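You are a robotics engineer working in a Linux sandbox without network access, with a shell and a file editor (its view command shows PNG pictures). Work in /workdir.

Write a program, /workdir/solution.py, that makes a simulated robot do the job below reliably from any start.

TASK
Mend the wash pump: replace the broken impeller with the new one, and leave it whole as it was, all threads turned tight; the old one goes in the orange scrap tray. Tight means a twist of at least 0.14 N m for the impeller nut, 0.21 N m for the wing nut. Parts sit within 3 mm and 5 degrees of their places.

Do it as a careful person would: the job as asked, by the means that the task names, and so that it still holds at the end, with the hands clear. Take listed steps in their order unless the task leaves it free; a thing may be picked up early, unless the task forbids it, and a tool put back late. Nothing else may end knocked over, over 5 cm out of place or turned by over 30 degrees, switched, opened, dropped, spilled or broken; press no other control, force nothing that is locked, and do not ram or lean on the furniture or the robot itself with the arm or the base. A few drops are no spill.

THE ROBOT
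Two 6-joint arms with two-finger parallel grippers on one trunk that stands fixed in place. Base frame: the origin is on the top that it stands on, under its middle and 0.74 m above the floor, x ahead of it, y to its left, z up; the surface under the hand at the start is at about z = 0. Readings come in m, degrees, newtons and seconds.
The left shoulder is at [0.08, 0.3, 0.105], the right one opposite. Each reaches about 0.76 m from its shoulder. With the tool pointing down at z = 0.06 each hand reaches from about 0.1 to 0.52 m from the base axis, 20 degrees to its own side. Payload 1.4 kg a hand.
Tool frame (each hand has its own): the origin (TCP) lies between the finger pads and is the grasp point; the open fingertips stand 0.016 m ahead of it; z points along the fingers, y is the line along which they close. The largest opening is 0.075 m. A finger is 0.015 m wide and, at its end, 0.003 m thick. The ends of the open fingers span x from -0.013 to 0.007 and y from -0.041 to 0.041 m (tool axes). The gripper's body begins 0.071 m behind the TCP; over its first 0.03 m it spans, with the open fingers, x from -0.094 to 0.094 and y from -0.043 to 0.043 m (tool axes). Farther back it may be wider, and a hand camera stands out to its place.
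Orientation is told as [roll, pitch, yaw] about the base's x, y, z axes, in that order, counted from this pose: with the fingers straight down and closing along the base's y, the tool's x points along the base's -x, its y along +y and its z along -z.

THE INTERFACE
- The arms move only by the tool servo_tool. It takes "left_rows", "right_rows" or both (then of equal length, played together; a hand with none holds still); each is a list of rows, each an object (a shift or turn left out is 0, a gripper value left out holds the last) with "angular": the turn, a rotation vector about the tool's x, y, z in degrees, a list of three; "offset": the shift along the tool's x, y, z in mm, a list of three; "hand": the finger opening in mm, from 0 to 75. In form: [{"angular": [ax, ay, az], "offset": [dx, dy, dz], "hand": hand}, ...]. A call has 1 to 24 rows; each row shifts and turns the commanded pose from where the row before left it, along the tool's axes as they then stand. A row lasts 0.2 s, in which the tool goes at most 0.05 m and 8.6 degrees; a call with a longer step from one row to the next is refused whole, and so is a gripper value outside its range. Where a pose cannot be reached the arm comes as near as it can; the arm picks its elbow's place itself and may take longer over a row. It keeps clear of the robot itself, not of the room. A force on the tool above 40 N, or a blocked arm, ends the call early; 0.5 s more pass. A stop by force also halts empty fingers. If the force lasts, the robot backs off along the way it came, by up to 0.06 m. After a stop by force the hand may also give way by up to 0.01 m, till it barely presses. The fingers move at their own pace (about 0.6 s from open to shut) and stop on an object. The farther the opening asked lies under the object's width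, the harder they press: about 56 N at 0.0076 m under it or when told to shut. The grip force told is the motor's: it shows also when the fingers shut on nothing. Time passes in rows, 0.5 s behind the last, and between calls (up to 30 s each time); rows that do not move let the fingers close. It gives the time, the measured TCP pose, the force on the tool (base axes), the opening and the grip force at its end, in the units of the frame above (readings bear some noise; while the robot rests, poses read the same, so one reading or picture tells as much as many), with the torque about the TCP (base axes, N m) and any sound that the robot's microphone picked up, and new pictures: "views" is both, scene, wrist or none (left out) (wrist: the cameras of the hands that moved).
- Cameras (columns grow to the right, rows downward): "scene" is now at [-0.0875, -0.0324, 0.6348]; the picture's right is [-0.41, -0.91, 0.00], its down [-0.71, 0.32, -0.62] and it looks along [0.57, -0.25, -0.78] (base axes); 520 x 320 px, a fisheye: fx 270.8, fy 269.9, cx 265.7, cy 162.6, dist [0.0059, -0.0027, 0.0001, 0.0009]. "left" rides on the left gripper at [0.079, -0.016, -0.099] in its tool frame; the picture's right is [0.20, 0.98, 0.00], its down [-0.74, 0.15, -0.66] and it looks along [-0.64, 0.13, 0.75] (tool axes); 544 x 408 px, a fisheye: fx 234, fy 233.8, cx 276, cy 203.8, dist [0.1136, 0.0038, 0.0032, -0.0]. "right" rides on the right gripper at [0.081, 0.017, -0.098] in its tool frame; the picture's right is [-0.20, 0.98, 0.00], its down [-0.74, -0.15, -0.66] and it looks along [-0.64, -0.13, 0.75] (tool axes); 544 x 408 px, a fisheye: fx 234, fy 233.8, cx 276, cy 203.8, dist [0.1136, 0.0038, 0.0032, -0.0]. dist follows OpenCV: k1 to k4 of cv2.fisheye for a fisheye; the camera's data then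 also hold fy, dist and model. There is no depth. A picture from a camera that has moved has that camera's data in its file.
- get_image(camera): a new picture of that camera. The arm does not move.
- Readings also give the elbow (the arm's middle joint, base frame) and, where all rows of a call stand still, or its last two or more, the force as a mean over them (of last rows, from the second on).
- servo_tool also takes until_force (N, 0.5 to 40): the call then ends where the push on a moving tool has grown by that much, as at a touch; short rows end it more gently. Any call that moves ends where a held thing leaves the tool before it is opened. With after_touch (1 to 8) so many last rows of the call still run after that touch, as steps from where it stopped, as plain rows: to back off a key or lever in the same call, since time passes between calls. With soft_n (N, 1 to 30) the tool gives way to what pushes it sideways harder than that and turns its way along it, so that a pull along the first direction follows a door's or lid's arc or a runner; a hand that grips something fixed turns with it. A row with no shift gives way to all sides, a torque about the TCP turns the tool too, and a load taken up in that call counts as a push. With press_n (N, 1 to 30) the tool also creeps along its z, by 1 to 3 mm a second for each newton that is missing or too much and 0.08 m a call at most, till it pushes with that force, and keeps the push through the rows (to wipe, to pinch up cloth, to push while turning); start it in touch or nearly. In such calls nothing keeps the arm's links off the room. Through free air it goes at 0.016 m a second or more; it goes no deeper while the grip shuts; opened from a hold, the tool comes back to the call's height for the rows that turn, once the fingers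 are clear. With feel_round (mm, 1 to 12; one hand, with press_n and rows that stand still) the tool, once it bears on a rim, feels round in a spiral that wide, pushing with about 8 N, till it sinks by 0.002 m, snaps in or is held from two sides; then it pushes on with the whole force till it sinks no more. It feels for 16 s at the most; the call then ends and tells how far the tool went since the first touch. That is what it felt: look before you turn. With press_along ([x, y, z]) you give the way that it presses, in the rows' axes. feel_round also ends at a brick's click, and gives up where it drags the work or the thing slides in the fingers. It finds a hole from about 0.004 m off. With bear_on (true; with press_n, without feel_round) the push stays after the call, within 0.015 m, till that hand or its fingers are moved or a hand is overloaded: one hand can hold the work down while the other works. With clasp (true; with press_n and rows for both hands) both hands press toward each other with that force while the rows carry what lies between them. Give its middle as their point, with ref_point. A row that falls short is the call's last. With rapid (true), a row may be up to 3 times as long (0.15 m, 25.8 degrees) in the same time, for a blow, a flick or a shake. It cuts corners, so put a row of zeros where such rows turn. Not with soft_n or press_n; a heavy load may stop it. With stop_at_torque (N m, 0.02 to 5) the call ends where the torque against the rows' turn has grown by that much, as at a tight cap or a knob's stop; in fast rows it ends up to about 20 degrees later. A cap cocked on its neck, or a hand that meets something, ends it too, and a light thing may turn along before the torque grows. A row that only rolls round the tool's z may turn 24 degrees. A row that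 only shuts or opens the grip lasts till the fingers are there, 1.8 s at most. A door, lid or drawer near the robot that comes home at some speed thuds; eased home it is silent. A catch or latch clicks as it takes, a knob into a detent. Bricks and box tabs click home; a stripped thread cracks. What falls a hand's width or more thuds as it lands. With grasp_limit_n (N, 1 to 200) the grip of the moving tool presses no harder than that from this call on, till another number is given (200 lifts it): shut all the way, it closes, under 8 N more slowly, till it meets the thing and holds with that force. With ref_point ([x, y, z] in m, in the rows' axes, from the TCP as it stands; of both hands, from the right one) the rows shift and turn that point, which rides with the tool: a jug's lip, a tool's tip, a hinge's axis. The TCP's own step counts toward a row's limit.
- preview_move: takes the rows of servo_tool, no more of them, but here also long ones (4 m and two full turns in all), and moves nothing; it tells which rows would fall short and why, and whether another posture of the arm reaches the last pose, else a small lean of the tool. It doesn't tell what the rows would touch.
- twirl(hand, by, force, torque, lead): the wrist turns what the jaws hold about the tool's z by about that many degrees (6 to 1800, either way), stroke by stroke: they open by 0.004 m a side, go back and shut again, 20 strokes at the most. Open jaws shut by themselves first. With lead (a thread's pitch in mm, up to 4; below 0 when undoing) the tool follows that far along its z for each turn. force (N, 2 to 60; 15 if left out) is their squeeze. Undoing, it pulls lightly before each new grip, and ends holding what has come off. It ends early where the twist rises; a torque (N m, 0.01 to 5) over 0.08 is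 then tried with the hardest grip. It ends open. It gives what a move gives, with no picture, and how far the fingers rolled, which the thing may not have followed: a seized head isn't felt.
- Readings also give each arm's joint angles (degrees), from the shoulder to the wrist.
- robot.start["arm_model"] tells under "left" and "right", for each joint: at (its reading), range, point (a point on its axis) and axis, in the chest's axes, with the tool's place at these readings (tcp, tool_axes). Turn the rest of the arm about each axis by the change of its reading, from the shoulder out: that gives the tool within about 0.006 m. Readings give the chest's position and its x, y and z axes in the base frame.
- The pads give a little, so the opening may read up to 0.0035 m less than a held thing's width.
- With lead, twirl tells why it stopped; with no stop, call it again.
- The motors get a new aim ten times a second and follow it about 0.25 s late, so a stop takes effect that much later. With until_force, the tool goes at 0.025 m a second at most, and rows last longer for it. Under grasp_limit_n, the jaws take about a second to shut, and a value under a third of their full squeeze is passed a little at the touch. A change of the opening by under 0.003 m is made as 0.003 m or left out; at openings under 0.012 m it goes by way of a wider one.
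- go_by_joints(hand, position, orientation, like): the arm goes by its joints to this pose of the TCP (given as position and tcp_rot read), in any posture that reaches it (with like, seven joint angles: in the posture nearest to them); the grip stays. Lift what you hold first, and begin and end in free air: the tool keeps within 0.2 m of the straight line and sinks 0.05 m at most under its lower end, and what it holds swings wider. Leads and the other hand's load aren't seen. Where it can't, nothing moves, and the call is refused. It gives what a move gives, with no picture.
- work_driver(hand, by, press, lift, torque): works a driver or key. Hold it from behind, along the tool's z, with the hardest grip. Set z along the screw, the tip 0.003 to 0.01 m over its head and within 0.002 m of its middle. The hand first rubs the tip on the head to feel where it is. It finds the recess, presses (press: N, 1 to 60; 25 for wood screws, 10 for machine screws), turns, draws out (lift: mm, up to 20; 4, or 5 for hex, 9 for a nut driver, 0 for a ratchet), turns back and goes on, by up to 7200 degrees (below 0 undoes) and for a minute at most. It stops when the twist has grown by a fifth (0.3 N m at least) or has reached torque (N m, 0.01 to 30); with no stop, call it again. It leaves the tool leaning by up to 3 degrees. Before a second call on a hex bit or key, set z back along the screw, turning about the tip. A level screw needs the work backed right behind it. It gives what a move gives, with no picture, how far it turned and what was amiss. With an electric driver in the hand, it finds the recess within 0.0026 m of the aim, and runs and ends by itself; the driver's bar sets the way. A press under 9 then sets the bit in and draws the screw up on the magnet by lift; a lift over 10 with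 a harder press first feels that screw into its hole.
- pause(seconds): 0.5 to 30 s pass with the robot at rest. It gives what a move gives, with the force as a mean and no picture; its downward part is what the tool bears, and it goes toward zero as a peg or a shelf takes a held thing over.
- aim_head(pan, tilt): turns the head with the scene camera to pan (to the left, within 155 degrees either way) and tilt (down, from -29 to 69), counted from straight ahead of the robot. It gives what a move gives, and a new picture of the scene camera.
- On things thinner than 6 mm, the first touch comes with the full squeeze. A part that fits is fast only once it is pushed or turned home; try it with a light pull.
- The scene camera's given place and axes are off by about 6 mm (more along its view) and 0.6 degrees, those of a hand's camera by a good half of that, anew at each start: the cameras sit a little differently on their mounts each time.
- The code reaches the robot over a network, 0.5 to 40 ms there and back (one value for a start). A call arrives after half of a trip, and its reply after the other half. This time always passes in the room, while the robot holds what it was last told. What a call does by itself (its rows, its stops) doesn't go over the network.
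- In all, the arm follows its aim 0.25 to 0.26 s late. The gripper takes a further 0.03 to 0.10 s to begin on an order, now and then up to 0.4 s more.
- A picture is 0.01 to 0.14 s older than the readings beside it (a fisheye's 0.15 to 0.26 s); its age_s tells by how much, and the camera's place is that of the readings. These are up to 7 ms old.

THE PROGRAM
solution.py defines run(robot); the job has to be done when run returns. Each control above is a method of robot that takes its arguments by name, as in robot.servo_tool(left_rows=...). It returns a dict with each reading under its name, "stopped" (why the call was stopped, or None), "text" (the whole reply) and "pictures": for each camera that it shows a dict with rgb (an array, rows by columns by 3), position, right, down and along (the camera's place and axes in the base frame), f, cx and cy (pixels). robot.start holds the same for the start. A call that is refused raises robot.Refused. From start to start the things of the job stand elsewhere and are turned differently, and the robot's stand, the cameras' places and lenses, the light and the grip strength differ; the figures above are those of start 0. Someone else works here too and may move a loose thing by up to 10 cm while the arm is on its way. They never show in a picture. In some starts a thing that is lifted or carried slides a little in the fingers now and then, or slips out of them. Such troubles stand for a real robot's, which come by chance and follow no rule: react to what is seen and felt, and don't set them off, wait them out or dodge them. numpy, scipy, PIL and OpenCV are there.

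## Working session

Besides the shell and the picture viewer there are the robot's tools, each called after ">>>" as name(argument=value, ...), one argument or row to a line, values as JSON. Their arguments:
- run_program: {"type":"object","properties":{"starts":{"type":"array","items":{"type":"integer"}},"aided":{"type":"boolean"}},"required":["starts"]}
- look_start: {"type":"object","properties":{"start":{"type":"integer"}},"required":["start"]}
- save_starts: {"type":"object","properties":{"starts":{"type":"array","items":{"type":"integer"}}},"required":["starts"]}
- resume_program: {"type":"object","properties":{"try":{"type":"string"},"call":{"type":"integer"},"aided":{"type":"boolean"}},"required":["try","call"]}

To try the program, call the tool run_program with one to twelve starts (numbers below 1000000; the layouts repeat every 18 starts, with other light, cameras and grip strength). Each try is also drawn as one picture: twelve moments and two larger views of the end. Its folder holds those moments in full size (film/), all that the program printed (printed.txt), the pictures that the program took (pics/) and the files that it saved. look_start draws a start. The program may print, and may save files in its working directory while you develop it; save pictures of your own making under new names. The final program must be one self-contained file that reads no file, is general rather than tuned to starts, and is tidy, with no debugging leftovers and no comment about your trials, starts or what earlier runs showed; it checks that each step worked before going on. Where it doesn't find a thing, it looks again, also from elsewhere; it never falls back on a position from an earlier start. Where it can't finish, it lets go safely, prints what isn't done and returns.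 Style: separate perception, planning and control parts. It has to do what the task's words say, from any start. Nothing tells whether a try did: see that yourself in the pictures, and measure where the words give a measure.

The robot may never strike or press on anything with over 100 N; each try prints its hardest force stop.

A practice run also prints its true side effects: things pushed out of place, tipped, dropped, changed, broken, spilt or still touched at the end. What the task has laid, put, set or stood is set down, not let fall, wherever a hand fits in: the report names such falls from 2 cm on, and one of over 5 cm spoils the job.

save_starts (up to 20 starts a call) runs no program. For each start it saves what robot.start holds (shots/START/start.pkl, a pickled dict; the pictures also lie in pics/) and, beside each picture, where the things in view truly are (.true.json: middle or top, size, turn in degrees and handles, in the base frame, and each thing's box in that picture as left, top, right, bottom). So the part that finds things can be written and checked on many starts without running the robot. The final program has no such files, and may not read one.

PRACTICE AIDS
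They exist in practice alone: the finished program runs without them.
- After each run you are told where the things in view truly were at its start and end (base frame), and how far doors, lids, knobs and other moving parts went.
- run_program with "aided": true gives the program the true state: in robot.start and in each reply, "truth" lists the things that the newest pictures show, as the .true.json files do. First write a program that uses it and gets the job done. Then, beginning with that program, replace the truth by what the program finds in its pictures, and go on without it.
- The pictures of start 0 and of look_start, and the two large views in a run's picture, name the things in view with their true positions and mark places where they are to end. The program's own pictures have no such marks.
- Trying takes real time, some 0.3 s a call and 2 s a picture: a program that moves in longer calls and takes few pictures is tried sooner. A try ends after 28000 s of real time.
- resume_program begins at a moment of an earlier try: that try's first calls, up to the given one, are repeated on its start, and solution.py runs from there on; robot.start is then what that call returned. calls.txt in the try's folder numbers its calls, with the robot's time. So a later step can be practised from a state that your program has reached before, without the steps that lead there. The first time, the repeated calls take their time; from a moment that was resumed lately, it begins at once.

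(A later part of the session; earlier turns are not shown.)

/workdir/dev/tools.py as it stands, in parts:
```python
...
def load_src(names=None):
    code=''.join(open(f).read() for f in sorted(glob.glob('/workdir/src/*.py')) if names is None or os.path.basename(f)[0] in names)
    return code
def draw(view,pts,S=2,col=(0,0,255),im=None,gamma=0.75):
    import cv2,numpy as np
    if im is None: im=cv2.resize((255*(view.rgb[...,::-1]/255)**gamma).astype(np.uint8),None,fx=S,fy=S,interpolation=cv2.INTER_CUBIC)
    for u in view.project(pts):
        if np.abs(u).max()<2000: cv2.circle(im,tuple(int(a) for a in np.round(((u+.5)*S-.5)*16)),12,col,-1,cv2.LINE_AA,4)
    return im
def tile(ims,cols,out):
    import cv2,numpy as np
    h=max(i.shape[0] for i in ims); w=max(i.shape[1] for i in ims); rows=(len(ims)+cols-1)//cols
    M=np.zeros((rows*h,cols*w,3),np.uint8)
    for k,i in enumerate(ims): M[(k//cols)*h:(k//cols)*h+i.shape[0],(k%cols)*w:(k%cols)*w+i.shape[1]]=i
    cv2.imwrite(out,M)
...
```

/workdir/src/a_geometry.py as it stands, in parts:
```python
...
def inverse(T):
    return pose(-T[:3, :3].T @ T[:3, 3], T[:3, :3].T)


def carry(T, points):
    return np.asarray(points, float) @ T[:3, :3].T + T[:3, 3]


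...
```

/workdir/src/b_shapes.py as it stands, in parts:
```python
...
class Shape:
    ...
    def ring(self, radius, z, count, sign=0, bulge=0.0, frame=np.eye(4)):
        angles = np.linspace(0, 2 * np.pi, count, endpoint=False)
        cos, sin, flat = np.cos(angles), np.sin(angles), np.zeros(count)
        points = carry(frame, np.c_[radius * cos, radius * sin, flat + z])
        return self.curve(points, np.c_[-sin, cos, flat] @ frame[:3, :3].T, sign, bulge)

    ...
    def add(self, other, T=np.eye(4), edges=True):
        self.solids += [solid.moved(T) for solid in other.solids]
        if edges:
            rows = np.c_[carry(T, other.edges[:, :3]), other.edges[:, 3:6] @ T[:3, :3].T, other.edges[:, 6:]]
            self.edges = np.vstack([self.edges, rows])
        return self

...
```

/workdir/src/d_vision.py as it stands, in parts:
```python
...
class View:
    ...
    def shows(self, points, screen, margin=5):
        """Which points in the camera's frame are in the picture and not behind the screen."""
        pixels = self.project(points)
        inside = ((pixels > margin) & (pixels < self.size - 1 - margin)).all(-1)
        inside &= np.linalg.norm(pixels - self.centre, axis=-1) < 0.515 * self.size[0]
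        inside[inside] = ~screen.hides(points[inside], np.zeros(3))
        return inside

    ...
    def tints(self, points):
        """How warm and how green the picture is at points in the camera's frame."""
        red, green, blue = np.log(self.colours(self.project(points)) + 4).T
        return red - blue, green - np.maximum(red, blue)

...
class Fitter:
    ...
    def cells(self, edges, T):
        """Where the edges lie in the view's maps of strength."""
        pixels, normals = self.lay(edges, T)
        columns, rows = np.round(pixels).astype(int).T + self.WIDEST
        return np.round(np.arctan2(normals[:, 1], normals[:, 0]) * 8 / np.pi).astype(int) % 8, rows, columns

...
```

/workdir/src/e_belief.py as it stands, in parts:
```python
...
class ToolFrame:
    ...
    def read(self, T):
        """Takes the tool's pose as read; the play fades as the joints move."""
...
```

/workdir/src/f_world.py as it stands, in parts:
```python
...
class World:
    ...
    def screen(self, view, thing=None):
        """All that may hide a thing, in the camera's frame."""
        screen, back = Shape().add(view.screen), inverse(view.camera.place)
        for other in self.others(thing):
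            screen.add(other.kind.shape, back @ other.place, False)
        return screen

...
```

```bash
cd /workdir; cat > dev/tr.sh <<'E'
#!/bin/bash
# tr.sh run from_step to_step [width]
awk "/====== step $2 /{p=1} /====== step $3 /{p=0} p" /workdir/runs/$1/trace.txt | sed 's/  */ /g; s/\[ /[/g; s/ \]/]/g; s/\. / /g; s/\.\]/]/g; s/-0 /0 /g' | cut -c1-${4:-230}
E
chmod +x dev/tr.sh; dev/tr.sh 011_start5 0 3
```

```text
====== step 0 find the pump at call 0 t 0 cpu 0
#1 [4] l 15r p[209.4 513.3 182] yaw 55.4 lean 4.8 lag[-0.9 -1.1 3][0.2 0.1 -0.4] F[1.1 2 1.5] T[0.04 0.01 0.02] o 74.9 g 0 q4 84
#2 [7] r 15r p[207.4 -512.5 184.4] yaw -55.1 lean 4.9 lag[1.1 0.1 0.6][0 -0.1 0.1] F[0.7 -1.7 1.1] T[0.01 0.02 -0.01] o 74.9 g 0 q4 85
 search@3 motor ok (array([285., 0., 0]), 620) at [266.3 57.1 8] yaw 0.4 tilt 0.0 4.7s 
 search@3 scrap tray ok (array([285., 0., 0]), 620) at [259.9 -252.4 7.8] yaw 2.0 tilt 2.2 3.0s | true [250 -260 8] yaw -90.0 tilt 0
 search@3 new impeller ok (array([285., 0., 0]), 620) at [262.4 -135.7 8.4] yaw -0.0 tilt 3.7 0.8s | true [254 -142 8] yaw -99.0 tilt 0
====== step 1 learn how the hands are off at call 3 t 8 cpu 9
#4 [20] l 11r [45.0] p[298.6 298.5 178.9] yaw -0.3 lean 3.6 lag[0.7 1.4 1.1][0.2 0.1 0.3] F[1.3 -0.4 0.9] T[-0.04 -0.01 -0.05] o 45.0 g 0 q4 85
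#5 [21] l 3r [45.0] p[298.6 298.5 178.9] yaw -0.3 lean 3.6 lag[0.7 1.4 1.1][0.2 0.1 0.3] F[0.4 0.1 0.4] T[0.03 -0.02 0] o 45.0 g 0 q4 85
 fingers@6 ok 0.95 n96 d[0 -1.4 2.8 -0.3 -0.2 -0.1]
#7 [22] l 3r [15.0] p[298.6 299.2 179.2] yaw -0.1 lean 3.6 lag[0.7 0.7 0.8][0.2 0.1 0.1] F[0.2 -0.3 0.4] T[0 -0.02 -0.02] o 15.1 g 0 q4 85
 fingers@8 ok 0.80 n96 d[-0.1 -0.1 0.1 0 0 -0.1]
#9 [24] l 3r [75.0] p[298.6 298.9 179.2] yaw -0.2 lean 3.6 lag[0.7 1 0.8][0.2 0.1 0.2] F[-0.1 0 0.2] T[0 0.01 0.06] o 74.9 g 0 q4 85
 fingers@10 ok 0.87 n96 d[0 0 -0.1 0.1 0 -0]
#11 [27] l 12r [75.0] p[252.6 71.6 191.2] yaw -50.2 lean 7.4 lag[-0.5 0.2 -1.3][0.2 0 0.3] F[-0.6 0.9 -1] T[-0.01 -0.02 -0.03] o 74.9 g 0 q4 85
 see@12 motor ok 0.64 n330 d[-0.4 6.2 -1.2 2.4 0.4 -0.4] / 0.64 n330 d[-0.4 6.2 -1.2 2.4 0.4 -0.4] col 1.00 sd[19.5 20.4 9.1 2.9 2.8 2.8] 0.3s
 at [269.1 48.4 8] yaw 0.1 tilt 0.0 | true [260 50 8] yaw -90.0 tilt 0
#13 [31] l 14r [75.0] p[261.4 56.8 174.4] yaw -129.8 lean 4.5 lag[0.8 -0.1 0.6][0 -0.1 -0.4] F[0.2 -0.4 -0] T[0.02 -0.02 0.04] o 74.9 g 0 q4 85
 see@14 motor ok 0.64 n306 d[-0.2 -1.9 0.4 0.4 -0.1 -0.3] / 0.69 n307 d[0 -1.5 0.4 0.7 -0.2 1.2] col 1.00 sd[1.9 2.3 1.1 0.4 0.4 0.4] 0.2s
 at [264.5 48 8] yaw 0.6 tilt 0.0 | true [260 50 8] yaw -90.0 tilt 0
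#15 [35] l 13r [75.0] p[251 63.2 164.6] yaw -51.4 lean 4.1 lag[0.3 0.6 0.4][0 0.1 0.3] F[-0.8 0.8 -0.9] T[-0.02 0.02 0.01] o 74.9 g 0 q4 85
 see@16 motor ok 0.63 n305 d[0 0.7 0.4 -0.3 0.3 0.1] / 0.64 n307 d[-0.1 0.5 0.4 -0.4 0.4 -0.1] col 1.00 sd[1.7 1.8 0.9 0.3 0.3 0.4] 0.2s
 at [263.2 48.3 8.1] yaw 0.8 tilt 0.0 | true [260 50 8] yaw -90.0 tilt 0
#17 [39] l 13r [75.0] p[257.1 57.1 174.4] yaw 28.7 lean 4.9 lag[-0.7 0 0.8][-0.2 0.1 0.2] F[1.1 -1.6 0.8] T[-0.01 0.01 0] o 74.9 g 0 q4 85
 see@18 motor ok 0.63 n332 d[-1.3 1.8 -0.6 -0.2 -0.4 -0.4] / 0.75 n330 d[-1 1.4 -0.7 -0.4 -0.6 -4.3] col 1.00 sd[1.9 1.7 0.9 0.3 0.3 0.4] 0.2s
 at [260.6 49.6 7.9] yaw -3.4 tilt 0.3 | true [260 50 8] yaw -90.0 tilt 0
#19 [42] l 10r [75.0] p[235.5 80.5 185] yaw -20.9 lean 7.2 lag[-0.2 1 -0.2][0.3 -0.1 -0.6] F[0.6 0.1 0.3] T[0 -0.04 0.01] o 74.9 g 0 q4 85
 see@20 motor ok 0.66 n331 d[-0.4 -2.8 -0.1 -0.3 0.2 -0.3] / 0.67 n331 d[-0.6 -2.7 -0.2 -0.1 0.3 -0.4] col 1.00 sd[1.7 1.6 0.9 0.3 0.3 0.4] 0.2s
 at [261.4 49 7.9] yaw -3.3 tilt 0.3 | true [260 50 8] yaw -90.0 tilt 0
#21 [47] l 18r p[207.4 512.5 183.4] yaw 55.4 lean 7.0 lag[1.9 -0.2 1.2][0 -0.2 -0.6] F[-0.2 0 -0.2] T[0.02 0.02 0.01] o 74.9 g 0 q4 85
#22 [50] r 11r [45.0] p[299.7 -298.1 181.4] yaw 0.0 lean 3.5 lag[-0.4 -2 -1.4][-0.2 0 -0] F[0.6 0.1 0.6] T[-0.01 -0.01 0.03] o 45.0 g 0 q4 85
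#23 [51] r 3r [45.0] p[299.6 -298.2 181.4] yaw 0.0 lean 3.5 lag[-0.3 -1.9 -1.4][-0.2 0 -0] F[0.2 0.1 0.1] T[0.01 -0.02 0.02] o 45.0 g 0 q4 85
 fingers@24 ok 0.95 n96 d[-4 3.6 1.7 0.8 0 -0]
#25 [52] r 3r [15.0] p[299.7 -298.1 181.4] yaw 0.0 lean 3.5 lag[-0.4 -2 -1.4][-0.2 0 -0] F[0.1 0 -0.1] T[0.02 -0.03 0.02] o 15.1 g 0 q4 85
 fingers@26 ok 0.82 n96 d[0 0.1 0.1 0.1 0 0.1]
#27 [54] r 3r [75.0] p[299.7 -298.4 181.4] yaw 0.1 lean 3.5 lag[-0.4 -1.7 -1.4][0 0 -0.1] F[0 0 0] T[0.01 -0.03 -0.04] o 74.9 g 0 q4 85
 fingers@28 ok 0.95 n96 d[-0.1 0 0.1 0 0 0]
#29 [58] r 16r [75.0] p[249.5 29.4 191.3] yaw 59.9 lean 12.7 lag[0.8 0.3 -1.5][-0.1 -0.2 0.1] F[-1.8 -2.6 -2.1] T[-0.01 0.03 0.01] o 74.9 g 0 q4 85
 see@30 motor ok 0.75 n311 d[-4.9 10.8 5.5 2.4 1.3 2.4] / 0.75 n311 d[-4.9 10.8 5.5 2.4 1.3 2.4] col 1.00 sd[18.2 20.3 10.8 3.1 2.7 2.8] 0.3s
 at [262.2 48.1 7.9] yaw -3.2 tilt 0.3 | true [260 50 8] yaw -90.0 tilt 0
#31 [62] r 13r [75.0] p[256.6 37.3 173.6] yaw -19.6 lean 6.5 lag[0 1.2 1.4][0.3 0 -0.5] F[1.4 2 1.2] T[-0.04 -0.01 0.02] o 74.9 g 0 q4 85
 see@32 motor ok 0.75 n330 d[3.8 1 -0.8 0.2 -0.8 -0] / 0.75 n330 d[3.9 1.1 -0.8 0.3 -0.8 -0] col 1.00 sd[2.1 2 1.2 0.4 0.4 0.4] 0.2s
 at [261.9 47.4 7.9] yaw -3.1 tilt 0.3 | true [260 50 8] yaw -90.0 tilt 0
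#33 [65] r 13r [75.0] p[251.4 28.4 163.6] yaw 59.4 lean 7.4 lag[0.6 1 1.1][0 -0.3 0.4] F[0.8 1.3 0.8] T[-0.02 0 -0.04] o 74.9 g 0 q4 84
 see@34 motor ok 0.75 n286 d[-4 0.2 0.8 -0.1 0.4 0.4] / 0.76 n285 d[-4 0.1 0.8 -0.2 0.3 0.5] col 1.00 sd[1.7 1.8 1.1 0.3 0.3 0.3] 0.2s
 at [262.2 47.8 7.9] yaw -2.9 tilt 0.3 | true [260 50 8] yaw -90.0 tilt 0
#35 [69] r 13r [75.0] p[254.4 37.5 174.4] yaw -220.4 lean 6.2 lag[0.9 0.9 0.7][0.1 -0.4 0.3] F[1.2 1.5 0.7] T[0 0.02 0] o 74.9 g 0 q4 85
 see@36 motor ok 0.69 n304 d[0.1 -3.9 2.2 -0.7 -0.4 0.3] / 0.70 n305 d[0.2 -4 2.2 -0.8 -0.5 0.3] col 1.00 sd[1.7 2 1.1 0.3 0.3 0.3] 0.2s
 at [261.6 47 7.9] yaw -2.8 tilt 0.2 | true [260 50 8] yaw -90.0 tilt 0
#37 [72] r 10r [75.0] p[239.6 9.3 185.2] yaw 89.9 lean 9.1 lag[0.5 0.6 0.6][0 -0.1 -0.2] F[1 1.7 0.9] T[0 0 0] o 74.9 g 0 q4 85
 see@38 motor ok 0.73 n315 d[1.4 -1.1 0.1 -0.1 0 -0.2] / 0.73 n315 d[1.1 -1.1 0 -0.1 0.2 -0.1] col 1.00 sd[1.5 1.7 1 0.3 0.2 0.3] 0.2s
 at [261.9 47.1 7.9] yaw -2.7 tilt 0.2 | true [260 50 8] yaw -90.0 tilt 0
====== step 2 take off the wing nut at call 38 t 72 cpu 17
 plan wing nut -> on_board: left yaw 82 pitch 4 0.1s
#39 [78] r 22r p[206.1 -513.5 183.8] yaw -54.9 lean 4.2 lag[1.4 1.2 1.6][0 -0.2 -0.2] F[0.9 -2.3 1.4] T[0 0.05 0.01] o 74.9 g 0 q4 85
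#40 [84] l 24r [42.0] p[319.8 48.1 167.9] yaw -97.3 lean 7.5 lag[1.6 -2.3 -1.7][-0.1 0.3 -0.4] F[0.2 -0.1 0.9] T[0 -0.01 -0.01] o 42.1 g 0 q4 85
 see@41 motor ok 0.65 n301 d[2.1 0.2 1.2 0.2 -0.1 -0] / 0.67 n301 d[1.5 0.7 1.2 0.5 0.2 -0.2] col 1.00 sd[1.9 1.8 1 0.3 0.3 0.3] 0.2s
 at [263.9 44.9 8.1] yaw -2.8 tilt 0.1 | true [260 50 8] yaw -90.0 tilt 0
#42 [86] l 6r {'until_force': 15} p[323.7 44.5 134.7] yaw -97.6 lean 4.2 lag[0.4 -1.6 -1.6][0.1 0.2 -0.2] F[-0.5 -0.4 0.8] T[0.01 -0.02 -0.01] o 42.1 g 0 q4 83
 see@43 motor ok 0.64 n266 d[0.3 0.3 0.1 0.1 0.2 0] / 0.65 n265 d[0.1 0.5 0.2 0.2 0.3 -0] col 1.00 sd[0.8 0.8 0.6 0.2 0.2 0.2] 0.2s
 at [264.7 43.9 8.1] yaw -2.8 tilt 0.1 | true [260 50 8] yaw -90.0 tilt 0
#44 [88] l 4r p[324.8 41.9 131.5] yaw -97.6 lean 4.3 lag[-0.1 0 -1.5][0.2 0.3 -0.2] F[-0.2 0 0.6] T[0.02 0 -0.01] o 42.1 g 0 q4 82
#45 [89] l 3r p[325.4 42.6 129.3] yaw -97.8 lean 4.0 lag[-0.6 -0.7 0.7][-0.1 -0.1 0.1] F[0.2 -0.9 0.6] T[0.01 0 0.04] o 42.1 g 0 q4 82
#46 [90] l 3r p[325 41.7 129.5] yaw -98.0 lean 4.1 lag[-0.2 0.2 0.5][0 -0.1 0.3] F[-0.9 0.6 -0.4] T[-0.01 -0.01 0.01] o 42.1 g 0 q4 82
#47 [92] l 3r [10.4] p[324.9 40.7 130] yaw -98.0 lean 4.1 lag[-0.2 1.2 0][0 -0.2 0.3] F[0.6 -0.8 1.3] T[0 0.02 -0.03] o 13.7 g 32 q4 83
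#48 [96] l 20r [0.0]{'rapid': True} p[323.3 42.5 129.8] yaw 44.8 lean 4.1 lag[1.3 -1.4 0.6][-0.6 -0.6 0.9] F[2.9 -1.3 4.5] T[-0.01 0.03 -0.07] o 13.7 g 53 q4 84
 twist 90.0 unwound 0.398 
#49 [99] l 11r [42.0]{'rapid': True} p[325.9 41.7 128.6] yaw -134.2 lean 4.1 lag[-0.7 0.1 1.7][-0.3 -0.4 -0.2] F[2.1 -2 1.2] T[0.01 -0.04 0.06] o 41.8 g 0 q4 83
 see@50 motor ok 0.60 n197 d[-2 -1 0.4 0.1 0.2 -0.3] / 0.63 n199 d[-2.2 -0.6 0.2 0.4 0.3 -0.5] col 1.00 sd[1.6 1.6 0.9 0.3 0.3 0.3] 0.2s
 at [265 43.6 8.1] yaw -2.9 tilt 0.2 | true [260 50 8] yaw -90.0 tilt 0
#51 [100] l 3r p[326.4 42.9 127.9] yaw -134.1 lean 4.2 lag[-0.9 -1.5 2.5][-0.1 -0.3 -0.2] F[2.5 -2 1.1] T[0.02 -0.01 0.04] o 41.8 g 0 q4 83
#52 [104] l 10r [10.4]{'rapid': True} p[323.5 42.5 128.8] yaw 44.2 lean 4.0 lag[0 -2.8 2.1][-0.5 -0.4 1.3] F[2.5 -1.1 0.5] T[-0.02 -0.05 -0.06] o 14.0 g 32 q4 83
 twist 89.8 unwound 0.898 
#53 [106] l 10r [42.0]{'rapid': True} p[327.7 40.8 129.9] yaw -134.4 lean 4.2 lag[-2.2 0.5 1][0 -0.1 0] F[-0.2 0.1 -0.5] T[0.03 -0.02 0.01] o 41.8 g 0 q4 83
#54 [109] l 10r [10.4]{'rapid': True} p[323 41.9 129.6] yaw 44.4 lean 3.8 lag[1.5 -1.5 1.6][-0.4 -0.7 1.2] F[1.8 -1.7 1.5] T[0.03 0.03 -0.04] o 14.0 g 32 q4 84
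 twist 90.0 unwound 1.398 
#55 [112] l 10r [42.0]{'rapid': True} p[326.6 41.4 129.7] yaw -134.5 lean 4.2 lag[-1.1 -0.1 1.7][0.2 0 0.1] F[1.7 -1.9 -0.1] T[0.03 -0.02 0] o 41.8 g 0 q4 83
#56 [115] l 10r [10.4]{'rapid': True} p[323.5 42.5 129.7] yaw 44.5 lean 4.0 lag[1 -2.1 2][-0.5 -0.5 1.1] F[-1.3 1.2 0.4] T[-0.14 -0.15 0.01] o 14.0 g 32 q4 84
 twist 90.0 unwound 1.898 
#57 [118] l 10r [42.0]{'rapid': True} p[327.6 40.7 130.9] yaw -134.5 lean 4.2 lag[-2.1 0.6 1][0.1 0 0.1] F[0.9 0.3 0.3] T[0.02 0.03 0.03] o 41.8 g 0 q4 83
#58 [120] l 10r [10.4]{'rapid': True} p[323.1 42.3 130.3] yaw 44.8 lean 3.8 lag[1.4 -1.9 2][-0.3 -0.4 0.8] F[2 -0.7 2] T[0.05 0.06 -0.05] o 14.0 g 32 q4 84
 twist 90.0 unwound 2.398 
#59 [124] l 11r [42.0]{'rapid': True} p[326.6 41 129.7] yaw -134.4 lean 4.1 lag[-1.2 0.3 2.7][0 0 0] F[0.2 0.1 -0.7] T[-0.02 -0.01 0.01] o 41.8 g 0 q4 83
 see@60 motor ok 0.60 n200 d[-1.7 0.3 0.1 0.2 0.2 -0.2] / 0.61 n200 d[-1.7 0.5 0 0.4 0.2 -0.4] col 1.00 sd[1.6 1.6 0.8 0.3 0.3 0.4] 0.2s
 at [265 43.5 8.1] yaw -3.1 tilt 0.2 | true [260 50 8] yaw -90.0 tilt 0
#61 [125] l 3r p[327.3 41.9 130.9] yaw -134.3 lean 4.3 lag[-1.7 -0.8 1.5][0.1 -0.2 -0.1] F[-0.6 0.6 -0.8] T[-0.04 -0.01 0.03] o 41.8 g 0 q4 84
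#62 [128] l 10r [10.4]{'rapid': True} p[324 42.8 130.9] yaw 44.6 lean 3.8 lag[-0.3 -2.7 1.7][-0.4 -0.6 1] F[-0.2 1.4 -0.6] T[-0.07 -0.02 -0.09] o 14.0 g 32 q4 84
 twist 89.9 unwound 2.898 
#63 [131] l 10r [42.0]{'rapid': True} p[327.2 41.4 131.3] yaw -134.3 lean 4.4 lag[-1.6 -0.3 1.6][0.2 -0.1 -0] F[0.8 -2.8 1.6] T[0 -0.01 0.05] o 41.8 g 0 q4 84
#64 [133] l 10r [10.4]{'rapid': True} p[324.1 43.1 131.2] yaw 44.7 lean 3.8 lag[0.5 -2.9 2][-0.4 -0.6 0.9] F[2 -1.2 2.7] T[-0.08 -0.08 -0.03] o 14.0 g 31 q4 84
 twist 90.0 unwound 3.398 
#65 [136] l 10r [42.0]{'rapid': True} p[326.9 40.5 131.9] yaw -134.3 lean 4.3 lag[-1.3 0.6 1.5][0.2 0.1 -0] F[1.8 -2.4 0.2] T[0.01 0 0.03] o 41.8 g 0 q4 83
#66 [139] l 10r [10.4]{'rapid': True} p[324.5 43.3 132.4] yaw 44.4 lean 3.8 lag[0.1 -3.1 1.3][-0.4 -0.6 1.2] F[1.4 -1 1.4] T[0.01 0 -0.1] o 14.0 g 31 q4 84
 twist 90.0 unwound 3.898 
#67 [142] l 10r [42.0]{'rapid': True} p[327.7 41 133] yaw -134.0 lean 4.3 lag[-2.1 0.1 0.9][0.2 0 -0.3] F[1.3 -2.2 0.3] T[-0.01 0 -0.03] o 42.1 g 0 q4 84
#68 [144] l 10r [10.4]{'rapid': True} p[323.8 42.6 132.5] yaw 44.5 lean 3.7 lag[0.8 -2.4 1.7][-0.4 -0.7 1.1] F[2.1 0.3 1.9] T[-0.11 -0.06 -0.06] o 14.0 g 32 q4 85
 twist 90.0 unwound 4.398 
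#69 [147] l 11r [42.0]{'rapid': True} p[327.2 41.4 133.3] yaw -134.4 lean 4.2 lag[-1.6 -0.2 1.1][0.1 0.1 0.1] F[0.8 -0.7 0.5] T[0 0.03 0] o 41.8 g 0 q4 84
 see@70 motor ok 0.62 n203 d[-0.8 0 -0.1 0.2 0.1 -0.2] / 0.63 n204 d[-0.9 0.2 -0.2 0.3 0.2 -0.2] col 1.00 sd[1.5 1.5 0.8 0.3 0.3 0.4] 0.2s
 at [265.1 43.4 8] yaw -3.2 tilt 0.2 | true [260 50 8] yaw -90.0 tilt 0
#71 [149] l 3r p[327 42.3 132.9] yaw -134.3 lean 4.4 lag[-1.2 -1.4 1.4][0.2 -0.1 -0.1] F[0.7 -1.1 -0] T[0.02 -0.01 0] o 41.8 g 0 q4 84
#72 [151] l 10r [10.4]{'rapid': True} p[324 42.6 132.4] yaw 44.6 lean 4.0 lag[0.2 -2.8 2][-0.6 -0.5 1] F[3.7 -0.7 0.6] T[-0.06 -0.05 -0.05] o 14.0 g 32 q4 85
 twist 89.9 unwound 4.898 
#73 [154] l 10r [42.0]{'rapid': True} p[326.7 41 133.7] yaw -134.2 lean 4.3 lag[-1 -0.1 1.1][0 -0.2 -0.1] F[2.6 -2.3 2.1] T[-0.02 0.01 0] o 41.8 g 0 q4 84
#74 [157] l 10r [10.4]{'rapid': True} p[324.6 43.2 133.2] yaw 44.5 lean 4.0 lag[0.1 -3.3 1.9][-0.6 -0.5 1.1] F[2.5 -0.1 2.1] T[-0.13 -0.05 -0.03] o 13.7 g 31 q4 85
 twist 90.0 unwound 5.398 
#75 [160] l 10r [42.0]{'rapid': True} p[327.1 41.5 134] yaw -134.0 lean 4.3 lag[-1.4 -0.6 1.3][0 -0.2 -0.3] F[2.3 -2.3 1.4] T[0.01 0 0.04] o 41.8 g 0 q4 84
#76 [162] l 10r [10.4]{'rapid': True} p[324.1 43 133.7] yaw 44.4 lean 3.9 lag[0.6 -3.1 1.9][-0.5 -0.8 1.2] F[1.4 -0.7 -0.2] T[-0.1 -0.05 0] o 13.3 g 28 q4 85
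 twist 90.0 unwound 5.898 
#77 [165] l 10r [42.0]{'rapid': True} p[326.4 40.8 134.4] yaw -134.5 lean 4.4 lag[-0.7 0.1 1.4][0.1 -0.2 0.2] F[0.9 -0.6 -1.1] T[-0.01 -0.05 0] o 42.1 g 0 q4 84
#78 [168] l 10r [10.4]{'rapid': True} p[324.5 43.1 133.9] yaw 44.9 lean 4.1 lag[0.2 -3.2 1.8][-0.7 -0.5 0.7] F[1.5 -0.8 2] T[-0.01 0 -0.01] o 13.3 g 25 q4 85
 twist 90.0 unwound 6.398 
#79 [169] l 3r [8.9] p[325.4 43.8 133.9] yaw 45.1 lean 4.0 lag[-0.6 -3.9 1.9][-0.5 -0.5 0.6] F[1.9 -1.2 0.9] T[0.03 0.02 0.01] o 13.0 g 53 q4 85
#80 [171] l 9r {'until_force': 9} p[325.7 41.3 144.2] yaw 45.1 lean 3.7 lag[-1 -1.4 0.7][0.1 -0.1 0.5] F[-1.4 1.2 -1.7] T[0.03 -0.06 -0.01] o 13.0 g 53 q4 87
#81 [173] l 4r p[325.5 41.2 157.6] yaw 45.4 lean 4.3 lag[-1.1 -1 2.2][0 -0.4 0.2] F[-0.2 0.2 -1.5] T[0.03 0.01 0.02] o 13.0 g 53 q4 87
 see@82 wing nut ok 0.58 n36 d[-1.1 -0.6 0.8 -1.3 -2.4 -18.8] / 0.41 n37 d[-1 -0.2 0.5 -0.6 -2.8 -4.9] col 1.00 sd[0.8 0.4 0.8 0.9 1.5 7] 0.1s
 at [325.1 41.6 139.3] yaw -153.6 tilt 2.5 offseat [-0.09 1.25 29.3] inhand [0.9 0.6 15] | true [320 47 140] yaw 28.0 tilt 2 offseat [0 -3 30]
#83 [177] l 16r p[378 186.9 63.3] yaw -19.6 lean 6.0 lag[1.3 -1.9 -1.8][-0.1 -0.2 -0.1] F[0.2 -0.4 0.8] T[0.01 -0.01 -0.03] o 13.0 g 53 q4 62
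 see@84 wing nut ok 0.70 n34 d[-0.1 0.1 -0.1 -0.1 -0.4 -0.4] / 0.73 n34 d[-0.1 0 -0.5 0 -1.4 -0.6] col 1.00 sd[0.5 0.3 0.5 0.8 1 1] 0.1s
 at [378.8 186.4 44.6] yaw 141.0 tilt 0.7 inhand [0.8 0.6 15.1] | true [369 193 46] yaw -37.0 tilt 3
#85 [178] l 5r p[378.6 186 31.5] yaw -19.5 lean 6.3 lag[0.6 -0.8 0][0.1 -0.5 0.2] F[0.1 -0.4 0.7] T[0.03 0.03 -0.01] o 13.0 g 53 q4 55
#86 [180] l 4r {'until_force': 8} p[378.4 186 27.4] yaw -19.5 lean 6.3 lag[0.8 -0.8 0.1][0.1 -0.5 0.2] F[-0.2 0 0.8] T[0.03 0 0] o 13.0 g 53 q4 54
#87 [181] l 4r {'until_force': 8} p[379.1 185.8 24.6] yaw -19.5 lean 6.3 lag[0.1 -0.6 -0.1][0.1 -0.5 0.2] F[-0.6 -0.1 2] T[0.04 0.03 -0.02] o 13.0 g 52 q4 53
 ! 88 stopped in row 3 (left hand): the force on the tool changed by as much as was asked; the commanded pose now lies on the row's line, as far along as the tool got
#88 [182] l 4r {'until_force': 8} p[379.2 186.1 24.6] yaw -19.5 lean 6.3 lag[0 0 0][0 0 0] F[-1.8 0 0.9] T[-0.01 0.02 0.01] o 13.0 g 53 q4 53
#89 [184] l 3r [42.0] p[379.2 186.1 24.4] yaw -19.5 lean 6.3 lag[0 0 0.2][0 0 0] F[0 -0.1 0.9] T[-0.02 0 0] o 41.8 g 0 q4 53
#90 [185] l 4r p[378.3 186.1 60.8] yaw -19.6 lean 6.3 lag[0.9 0 2.3][0 -0.1 0.1] F[0.3 0 -1.3] T[0.01 -0.02 0.01] o 41.8 g 0 q4 61
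 see@91 wing nut ok 0.78 n62 d[-1.4 0.9 0.2 -0.1 0 -0.9] / 0.79 n62 d[-1.1 1 0.5 -0.1 -0.4 -0.8] col 1.00 sd[1.3 0.9 0.9 0.6 0.6 2.1] 0.1s
 at [380.1 185 5.9] yaw 140.2 tilt 0.2 | true [370 192 8] yaw -37.0 tilt 0
```

```bash
cd /workdir && dev/tr.sh 011_start5 5 7 250 | head -75
```

```text
====== step 5 take off the housing at call 200 t 412 cpu 27
 plan housing -> on_board: left yaw -51 pitch 8 0.2s
#201 [418] r 24r p[207.5 -512.4 181.7] yaw -55.2 lean 3.7 lag[1.1 0 3.3][-0.5 0.1 0.2] F[1.1 -2.3 1.2] T[-0.01 0 -0.02] o 41.8 g 0 q4 84
#202 [423] l 21r [70.0] p[263.9 47.1 174.6] yaw -51.9 lean 8.2 lag[-0.8 -1.8 -3.5][0.3 -0.1 0.4] F[0.2 -0.4 0.9] T[0.01 0.01 -0.04] o 69.8 g 0 q4 84
 see@203 motor ok 0.73 n379 d[2.8 1.2 0.2 0 0 0.1] / 0.74 n379 d[2.6 1.1 0.2 -0.1 0.1 0] col 1.00 sd[1.7 1.7 0.8 0.3 0.3 0.4] 0.2s
 at [264.2 44.2 8.3] yaw -1.9 tilt 0.2 | true [260 50 8] yaw -90.0 tilt 0
#204 [426] l 8r {'until_force': 15} p[264.3 46.8 135.9] yaw -51.7 lean 7.9 lag[-0.3 -1.1 -1.7][0 -0.4 0.1] F[1.1 -2 1.2] T[0 0.04 0.01] o 69.8 g 0 q4 75
 see@205 motor ok 0.74 n319 d[0.5 -0.1 0.5 -0.2 0.1 -0] / 0.74 n319 d[0.4 -0.2 0.5 -0.2 0.1 -0] col 1.00 sd[1.1 1.2 0.6 0.2 0.2 0.2] 0.2s
 at [264.4 44.5 8.3] yaw -1.9 tilt 0.2 | true [260 50 8] yaw -90.0 tilt 0
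#206 [427] l 3r p[264.2 47.3 133.4] yaw -51.6 lean 7.9 lag[-0.4 -1.4 -2.3][-0.2 -0.1 0.1] F[1.4 -1.1 1] T[0.04 0.03 -0.02] o 69.8 g 0 q4 74
#207 [428] l 3r p[263.5 45.6 132] yaw -51.8 lean 8.0 lag[0.3 0.3 -0.9][-0.1 0 0.3] F[0.5 0.1 0.8] T[0.02 0 -0.02] o 69.8 g 0 q4 74
#208 [429] l 3r p[264.2 46.2 130.4] yaw -51.6 lean 8.4 lag[-0.4 -0.3 0.8][0.3 0.2 0.1] F[1.4 -1.9 0.8] T[-0.01 0.05 -0.02] o 69.8 g 0 q4 73
#209 [430] l 3r [39.4] p[264.7 46.2 130.5] yaw -51.6 lean 8.4 lag[-0.8 -0.3 0.7][0.3 0.1 0] F[-0.5 0.2 -0] T[-0.01 0.02 -0.01] o 43.9 g 42 q4 73
#210 [434] l 16r {'until_force': 15} p[265.9 45.4 181.1] yaw -51.6 lean 8.7 lag[-1.6 0.6 1.4][0.5 0.2 0.1] F[-1.9 2.2 -2.7] T[0.01 0 0.03] o 43.9 g 42 q4 85
#211 [436] l 4r p[264.8 45.2 194.3] yaw -51.4 lean 10.3 lag[-0.8 1.1 3.1][0 0.1 -0.1] F[0.3 0.3 -2.3] T[-0.03 -0.03 0.03] o 43.9 g 42 q4 86
 see@212 housing ok 0.72 n209 d[-0.2 -0.3 -0.7 -0.1 0.4 -0.1] / 0.72 n209 d[-0.2 -0.3 -0.7 -0.1 0.5 -0.1] col 1.00 sd[1.1 1.2 0.8 1.3 1.2 1] 0.1s
 at [266 41.9 137.6] yaw -1.8 tilt 1.8 offseat [1.42 -2.88 63.26] inhand [1.2 0 16.8] | true [255 48 134] yaw -90.0 tilt 2 offseat [-5 -2 60]
#213 [439] l 13r p[259.5 215.5 98.3] yaw -50.8 lean 9.0 lag[-0.1 0.8 1.7][0.1 0.5 -0.5] F[-0.3 -0.1 -0.5] T[0.01 0.01 0.02] o 43.9 g 42 q4 65
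 see@214 housing ok 0.84 n209 d[0.1 0 0.2 -0.1 -0.2 -0] / 0.85 n209 d[0.2 -0.1 0.4 -0.3 -0.4 -0] col 1.00 sd[0.3 0.3 0.2 0.2 0.2 0.2] 0.1s
 at [260.9 213.9 42.2] yaw -1.2 tilt 0.7 inhand [1.2 0 16.7] | true [248 219 42] yaw -89.0 tilt 1
#215 [441] l 6r p[259.3 216.3 69] yaw -51.0 lean 8.4 lag[-0.1 -0.4 0.6][-0.1 0.1 -0.4] F[0 -0.4 -0.2] T[0.01 -0.01 0.04] o 43.9 g 42 q4 59
#216 [442] l 5r {'until_force': 8} p[259.7 215.2 65] yaw -51.1 lean 8.4 lag[-0.6 0.7 0.6][-0.1 0.1 -0.3] F[-0.1 0 -0.2] T[0.02 0.03 0.02] o 43.9 g 42 q4 58
 ! 217 stopped in row 4 (left hand): the force on the tool changed by as much as was asked; the commanded pose now lies on the row's line, as far along as the tool got
#217 [444] l 4r {'until_force': 8} p[259.8 215.7 63.2] yaw -51.0 lean 8.5 lag[0 0 0][0 0 0] F[2.5 0.1 7.4] T[-0.05 0.03 0.02] o 43.9 g 42 q4 57
#218 [445] l 3r [70.0] p[259.9 215.8 63.2] yaw -51.0 lean 8.5 lag[-0.1 -0.1 -0][0 0 0] F[0.2 -0.2 0.2] T[-0.02 -0.01 -0.02] o 69.8 g 0 q4 57
#219 [447] l 6r p[259.8 215.4 103.8] yaw -51.1 lean 8.6 lag[0 0.3 1.5][0.1 0.1 0.1] F[0.4 -0.3 -1.1] T[-0.04 -0.01 -0.02] o 69.8 g 0 q4 67
 see@220 housing ok 0.82 n269 d[-0.3 -0.8 0 0 0.3 -0.1] / 0.82 n269 d[-0.4 -0.8 0 0 0.4 -0.1] col 1.00 sd[1.4 1 0.8 0.6 0.6 2] 0.1s
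 at [261 214.7 6.6] yaw -1.6 tilt 0.2 | true [248 220 8] yaw -90.0 tilt 0
====== step 6 take off the guide ring at call 220 t 447 cpu 28
 plan guide ring -> on_board: left yaw -36 pitch 0 0.2s
#221 [450] l 11r [58.0] p[264.3 44.9 143.6] yaw -36.6 lean 1.6 lag[0 0.1 0.7][0.4 0.1 0.4] F[-1.6 1.7 -1] T[-0.05 0.04 0] o 58.0 g 0 q4 84
 see@222 motor ok 0.81 n418 d[1.1 0.7 0.5 -0.1 -0.1 0.2] / 0.81 n418 d[1 0.6 0.5 -0.2 0 0.1] col 1.00 sd[1.5 1.5 0.8 0.3 0.3 0.4] 0.2s
 at [264.7 44.8 8.3] yaw -1.8 tilt 0.2 | true [260 50 8] yaw -90.0 tilt 0
#223 [452] l 6r {'until_force': 15} p[264.4 45.6 119.8] yaw -36.3 lean 0.4 lag[0.5 -0.5 -0.8][0.2 -0.1 0] F[0 -0.5 1] T[0.03 0.01 0.04] o 58.0 g 0 q4 80
 see@224 motor ok 0.77 n396 d[0.3 0.2 0.1 -0.1 0.1 0.1] / 0.77 n396 d[0.3 0.1 0.1 -0.2 0.1 0.1] col 0.90 sd[0.9 0.9 0.5 0.2 0.2 0.2] 0.2s
 at [264.7 45.1 8.4] yaw -1.8 tilt 0.2 | true [260 50 8] yaw -90.0 tilt 0
#225 [453] l 4r p[264.9 44.6 116.9] yaw -36.3 lean 0.3 lag[-0.1 0.8 -1][0.1 0 0.1] F[0 -0.1 1] T[0.03 0 0.02] o 58.0 g 0 q4 80
#226 [454] l 3r p[264.7 45.4 115.1] yaw -36.3 lean 0.2 lag[0.1 0 0.8][-0.2 -0.2 0.1] F[-1.1 1.5 -0.5] T[0.01 0.01 0] o 58.0 g 0 q4 80
#227 [456] l 3r p[264.8 45.1 115.5] yaw -36.4 lean 0.1 lag[0 0.3 0.4][-0.2 0 0.2] F[0.5 -1.3 0.3] T[0.02 -0.01 -0.01] o 58.0 g 0 q4 80
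#228 [458] l 3r [29.0] p[265.2 45.2 115.6] yaw -36.2 lean 0.1 lag[-0.4 0.2 0.3][-0.1 -0.1 -0] F[-0.8 0.5 0.1] T[-0.01 -0.01 0.01] o 33.8 g 51 q4 80
#229 [460] l 7r {'until_force': 15} p[266.2 45.5 134.8] yaw -36.1 lean 0.3 lag[-1.2 -0.1 1.1][0.1 0.2 -0.1] F[-1 1.1 -1.4] T[-0.02 -0.05 0.03] o 33.8 g 51 q4 84
#230 [461] l 4r p[266.7 45.7 150.7] yaw -36.1 lean 1.1 lag[-1.7 -0.2 0.3][0 0.2 -0.1] F[-1.1 0.9 -1.6] T[0.01 -0.01 0.02] o 33.8 g 52 q4 87
 see@231 guide ring ok 0.81 n125 d[-0.6 0 0 -0.1 0.6 0] / 0.82 n125 d[-0.6 0 0 -0.1 0.7 0] col 1.00 sd[1 0.7 0.8 1.1 1.3 1] 0.1s
 at [266.6 44.9 109.2] yaw -1.7 tilt 0.9 offseat [1.77 -0.38 34.86] inhand [0.6 -0.1 15.8] | true [261 49 108] yaw -90.0 tilt 1 offseat [1 -1 34]
#232 [465] l 18r p[305.5 318.9 84.8] yaw 5.2 lean 0.7 lag[0.1 1.5 -0.3][0 0.2 -0.4] F[-0.1 0.2 0.4] T[-0.04 -0.01 0.01] o 33.8 g 52 q4 68
 see@233 guide ring ok 0.83 n125 d[0 0 0 0 0 -0] / 0.84 n125 d[-0.1 0 0.1 -0.1 0 -0] col 1.00 sd[0.3 0.3 0.3 0.3 0.3 1] 0.1s
 at [305.1 318.9 43.7] yaw 39.5 tilt 0.3 inhand [0.7 -0.1 15.8] | true [299 325 45] yaw -49.0 tilt 1
!!!!!! TROUBLE <run_path>.Trouble: the place for the guide ring is not free
#234 [468] l 10r p[305.4 321.3 133.1] yaw 5.2 lean 0.7 lag[0.3 -0.8 1.5][0 0.2 -0.4] F[-1.4 -0.2 -1.6] T[-0.02 -0.02 0.02] o 33.8 g 52 q4 79
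#235 [470] l 6r p[260.6 334.5 84.2] yaw 10.2 lean 0.5 lag[0 0.6 0.1][0 0 -0.3] F[0.8 0 -0.1] T[-0.03 0.01 -0.01] o 33.8 g 52 q4 68
 see@236 guide ring ok 0.86 n125 d[0 0 0 -0.1 0 -0] / 0.86 n125 d[0 -0.1 0 -0.2 0 -0] col 1.00 sd[0.2 0.2 0.2 0.2 0.2 1] 0.1s
 at [260.1 334.5 42.9] yaw 44.6 tilt 0.1 inhand [0.7 -0.1 15.8] | true [254 340 45] yaw -44.0 tilt 1
!!!!!! TROUBLE <run_path>.Trouble: the place for the guide ring is not free
#237 [473] l 10r p[261.6 336.2 133.4] yaw 10.4 lean 0.8 lag[-0.9 -1.1 1][-0.1 0.3 -0.5] F[-1.3 -0.8 -1.3] T[0.01 -0.02 0.02] o 33.8 g 52 q4 79
#238 [475] l 8r p[350.1 350.7 84.9] yaw 9.9 lean 0.6 lag[0.5 -0.7 -0.6][0 0.2 -0.1] F[-0.4 0.3 0.3] T[0.01 -0.01 -0.01] o 33.8 g 52 q4 70
 see@239 guide ring ok 0.83 n125 d[0 0 0 0 0 -0] / 0.83 n125 d[-0.1 0.1 0 0.1 0.1 -0] col 1.00 sd[0.2 0.2 0.2 0.2 0.2 1] 0.1s
 at [349.4 350.8 43.4] yaw 44.2 tilt 0.2 inhand [0.7 -0.1 15.8] | true [343 358 44] yaw -44.0 tilt 1
!!!!!! TROUBLE <run_path>.Trouble: the place for the guide ring is not free
#240 [478] l 10r p[350 351.8 131.9] yaw 10.1 lean 0.6 lag[0.6 -1.7 2.4][0 0.2 -0.3] F[-0.4 -0.3 -1.6] T[-0.02 0.04 0] o 33.8 g 52 q4 81
#241 [480] l 8r p[259.6 380.7 84.3] yaw 22.4 lean 0.7 lag[1 -0.5 -0][-0.1 0.1 -0.6] F[0.4 -0.2 0.2] T[0 0.02 0.02] o 33.8 g 52 q4 68
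 see@242 guide ring ok 0.83 n125 d[0 0 0 0 0 -0] / 0.83 n125 d[0 0 0 -0.2 0 -0] col 1.00 sd[0.2 0.2 0.2 0.2 0.2 1] 0.1s
 at [259.3 380.6 43.1] yaw 56.8 tilt 0.2 inhand [0.7 -0.1 15.8] | true [253 387 45] yaw -31.0 tilt 1
!!!!!! TROUBLE <run_path>.Trouble: the place for the guide ring is not free
#243 [483] l 10r p[261.5 381.7 132.3] yaw 22.3 lean 0.7 lag[-0.9 -1.5 2][-0.2 0.2 -0.5] F[-1 -0.2 -1.4] T[0.04 0 -0.02] o 33.8 g 52 q4 79
#244 [485] l 8r p[349.5 381.4 85.2] yaw 15.5 lean 0.8 lag[1.1 -1.2 -0.8][-0.1 0.5 -0.1] F[-0.2 0.1 0.4] T[0 0.02 -0.03] o 33.8 g 52 q4 70
 see@245 guide ring ok 0.82 n125 d[0 0 -0.1 0 0 -0] / 0.82 n125 d[0 -0.1 -0.2 -0.1 0.2 -0] col 1.00 sd[0.2 0.2 0.2 0.2 0.2 1] 0.1s
 at [349.4 381.5 43.9] yaw 49.8 tilt 0.4 inhand [0.7 -0.1 15.8] | true [342 389 44] yaw -38.0 tilt 1
!!!!!! TROUBLE <run_path>.Trouble: the place for the guide ring is not free
#246 [488] l 10r p[350.9 381.9 132.1] yaw 15.6 lean 0.8 lag[-0.2 -1.7 2.2][-0.1 0.4 -0.2] F[-1.3 -0.3 -1.2] T[0 0.02 -0.01] o 33.8 g 52 q4 81
!!!!!! TROUBLE <run_path>.Trouble: the guide ring cannot be brought to its place
#247 [491] l 10r p[350.7 382.6 181.8] yaw 15.8 lean 6.2 lag[-1.1 -2.7 2.4][0.1 0 -0.3] F[0 0.2 -1.2] T[-0.02 -0.01 0.04] o 33.8 g 52 q4 86
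====== step 6 set down the guide ring at call 247 t 491 cpu 32
!!!!!! TROUBLE <run_path>.Trouble: the guide ring cannot be brought to its place
#248 [493] l 3r p[348.9 381.8 185.5] yaw 15.8 lean 7.0 lag[0.6 -2 1.9][0 0 -0.3] F[2 0.5 0.5] T[0.01 0.02 0.03] o 33.8 g 52 q4 86
!!!!!! TROUBLE <run_path>.Trouble: the guide ring cannot be brought to its place
```

```bash
cd /workdir && cat >> dev/tools.py <<'E'

def env():
    G={}; exec(load_src()+open('/workdir/dev/spy.py').read(),G); return G
def read_log(run):
    f=open(f'/workdir/runs/{run}/log.pkl','rb'); out={}
    while True:
        try: e=pickle.load(f)
        except EOFError: return out
        out[e['n']]=e
def picture(run,n,log=None):
    import cv2
    e=(log or read_log(run))[n]; cam,p=list(e['r']['pictures'].items())[0]
    return cam,dict(p,rgb=cv2.imread(f'/workdir/runs/{run}/pics/{n:03d}_{cam}.png')[...,::-1].copy())
def at_look(G,run,n,log=None):
    """the job and the view at a look"""
    job=G['thaw'](G['load_snap'](run,n,'look'),None); cam,p=picture(run,n,log)
    if cam=='scene': return job,None,G['View'](p,job.lookout.head.camera,G['Shape']())
    h=[h for h in job.arms.hands if h.side==cam][0]
    return job,h,G['View'](p,h.camera,G['Shape']().add(G['gripper_screen'](round(float(h.opening))),G['inverse'](h.camera.T)))
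E
python3 - <<'E'
import sys; sys.path.insert(0,'/workdir/dev'); from tools import *
G=env(); globals().update(G); ims=[]
for run,n in (('011_start5',233),('011_start0',244)):
    L=read_log(run); n=min(k for k in L if k>=n and L[k]['name']=='get_image')
    job,h,v=at_look(G,run,n); w=job.world
    near=np.hypot(*(w.cells-w.ring.position)[:,:2].T)<100
    pts=carry(inverse(v.camera.place),w.cells[near]); seen=v.shows(pts,w.screen(v)); wa,gr=v.tints(pts[seen]); ok=(gr>w.GREEN)&(wa>-0.2)
    im=draw(v,pts[seen][ok],col=(0,255,255)); ims.append(draw(v,pts[seen][~ok],im=im)); print(np.percentile(wa,[1,10,50,90]),np.percentile(gr,[1,10,50,90]))
tile(ims,1,'v/a.png')
E
```

```text
[ WARN:0@0.246] global loadsave.cpp:275 findDecoder imread_('/workdir/runs/011_start5/pics/233_left.png'): can't open/read file: check file path/integrity
Traceback (most recent call last):
  File "<stdin>", line 5, in <module>
  File "/workdir/dev/tools.py", line 75, in at_look
    job=G['thaw'](G['load_snap'](run,n,'look'),None); cam,p=picture(run,n,log)
                                                            ~~~~~~~^^^^^^^^^^^
  File "/workdir/dev/tools.py", line 72, in picture
    return cam,dict(p,rgb=cv2.imread(f'/workdir/runs/{run}/pics/{n:03d}_{cam}.png')[...,::-1].copy())
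                          ~~~~~~~~~~~~~~~~~~~~~~~~~~~~~~~~~~~~~~~~~~~~~~~~~~~~~~~~~^^^^^^^^^^
TypeError: 'NoneType' object is not subscriptable
```

View /workdir/v/a.png

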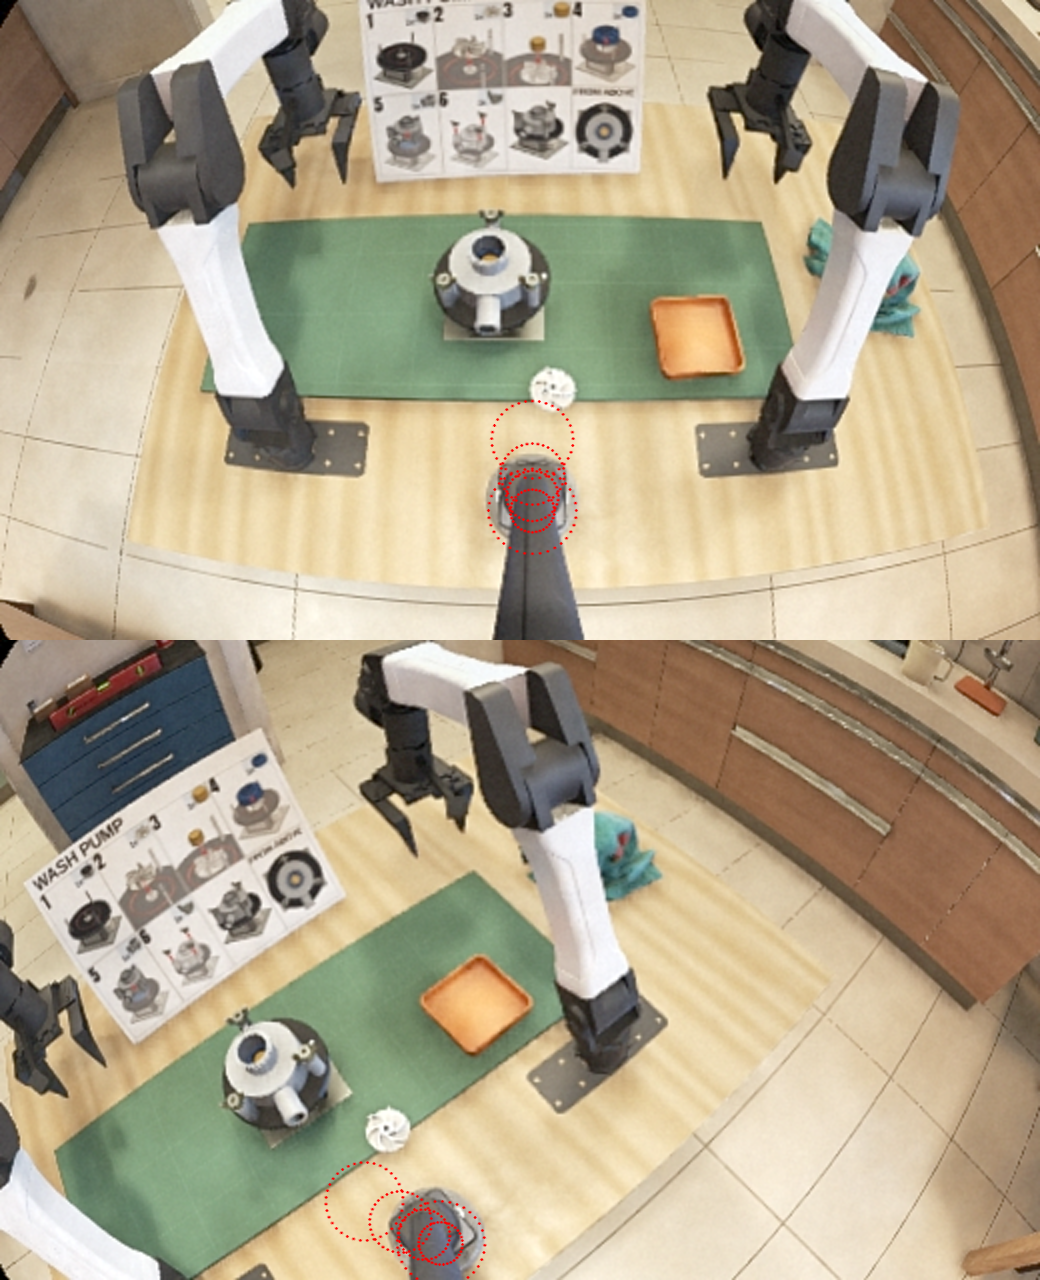

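```bash
cd /workdir && ls runs/011_start5/ runs/011_start5/pics | tr '\n' ' '; du -sh runs/011_start5/*
```

```text
runs/011_start5/: calls.txt film film.png log.pkl pics printed.txt snaps.pkl solution.py trace.txt  runs/011_start5/pics: 000_left.json 000_left.png 000_right.json 000_right.png 000_scene.json 000_scene.png 004_scene.json 004_scene.png 008_left.json 008_left.png 010_left.json 010_left.png 012_left.json 012_left.png 015_left.json 015_left.png 017_left.json 017_left.png 020_left.json 020_left.png 022_left.json 022_left.png 025_left.json 025_left.png 030_right.json 030_right.png 032_right.json 032_right.png 034_right.json 034_right.png 037_right.json 037_right.png 039_right.json 039_right.png 042_right.json 042_right.png 044_right.json 044_right.png 047_right.json 047_right.png 052_left.json 052_left.png 054_left.json 054_left.png 063_left.json 063_left.png 076_left.json 076_left.png 089_left.json 089_left.png 104_left.json 104_left.png 106_left.json 106_left.png 114_left.json 114_left.png 117_left.json 117_left.png 119_left.json 119_left.png 126_left.json 126_left.png 138_left.json 138_left.png 150_left.json 150_left.png 163_left.json 163_left.png 166_left.json 166_left.png 174_left.json 174_left.png 178_right.json 178_right.png 180_right.json 180_right.png 186_right.json 186_right.png 198_right.json 198_right.png 209_right.json 209_right.png 220_right.json 220_right.png 227_right.json 227_right.png 229_right.json 229_right.png 237_right.json 237_right.png 241_left.json 241_left.png 243_left.json 243_left.png 250_left.json 250_left.png 252_left.json 252_left.png 259_left.json 259_left.png 261_left.json 261_left.png 263_left.json 263_left.png 270_left.json 270_left.png 273_left.json 273_left.png 276_left.json 276_left.png 279_left.json 279_left.png 282_left.json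 282_left.png 285_left.json 285_left.png 8.0K	runs/011_start5/calls.txt
3.2M	runs/011_start5/film
1.6M	runs/011_start5/film.png
820K	runs/011_start5/log.pkl
17M	runs/011_start5/pics
4.0K	runs/011_start5/printed.txt
7.7M	runs/011_start5/snaps.pkl
96K	runs/011_start5/solution.py
52K	runs/011_start5/trace.txt
```

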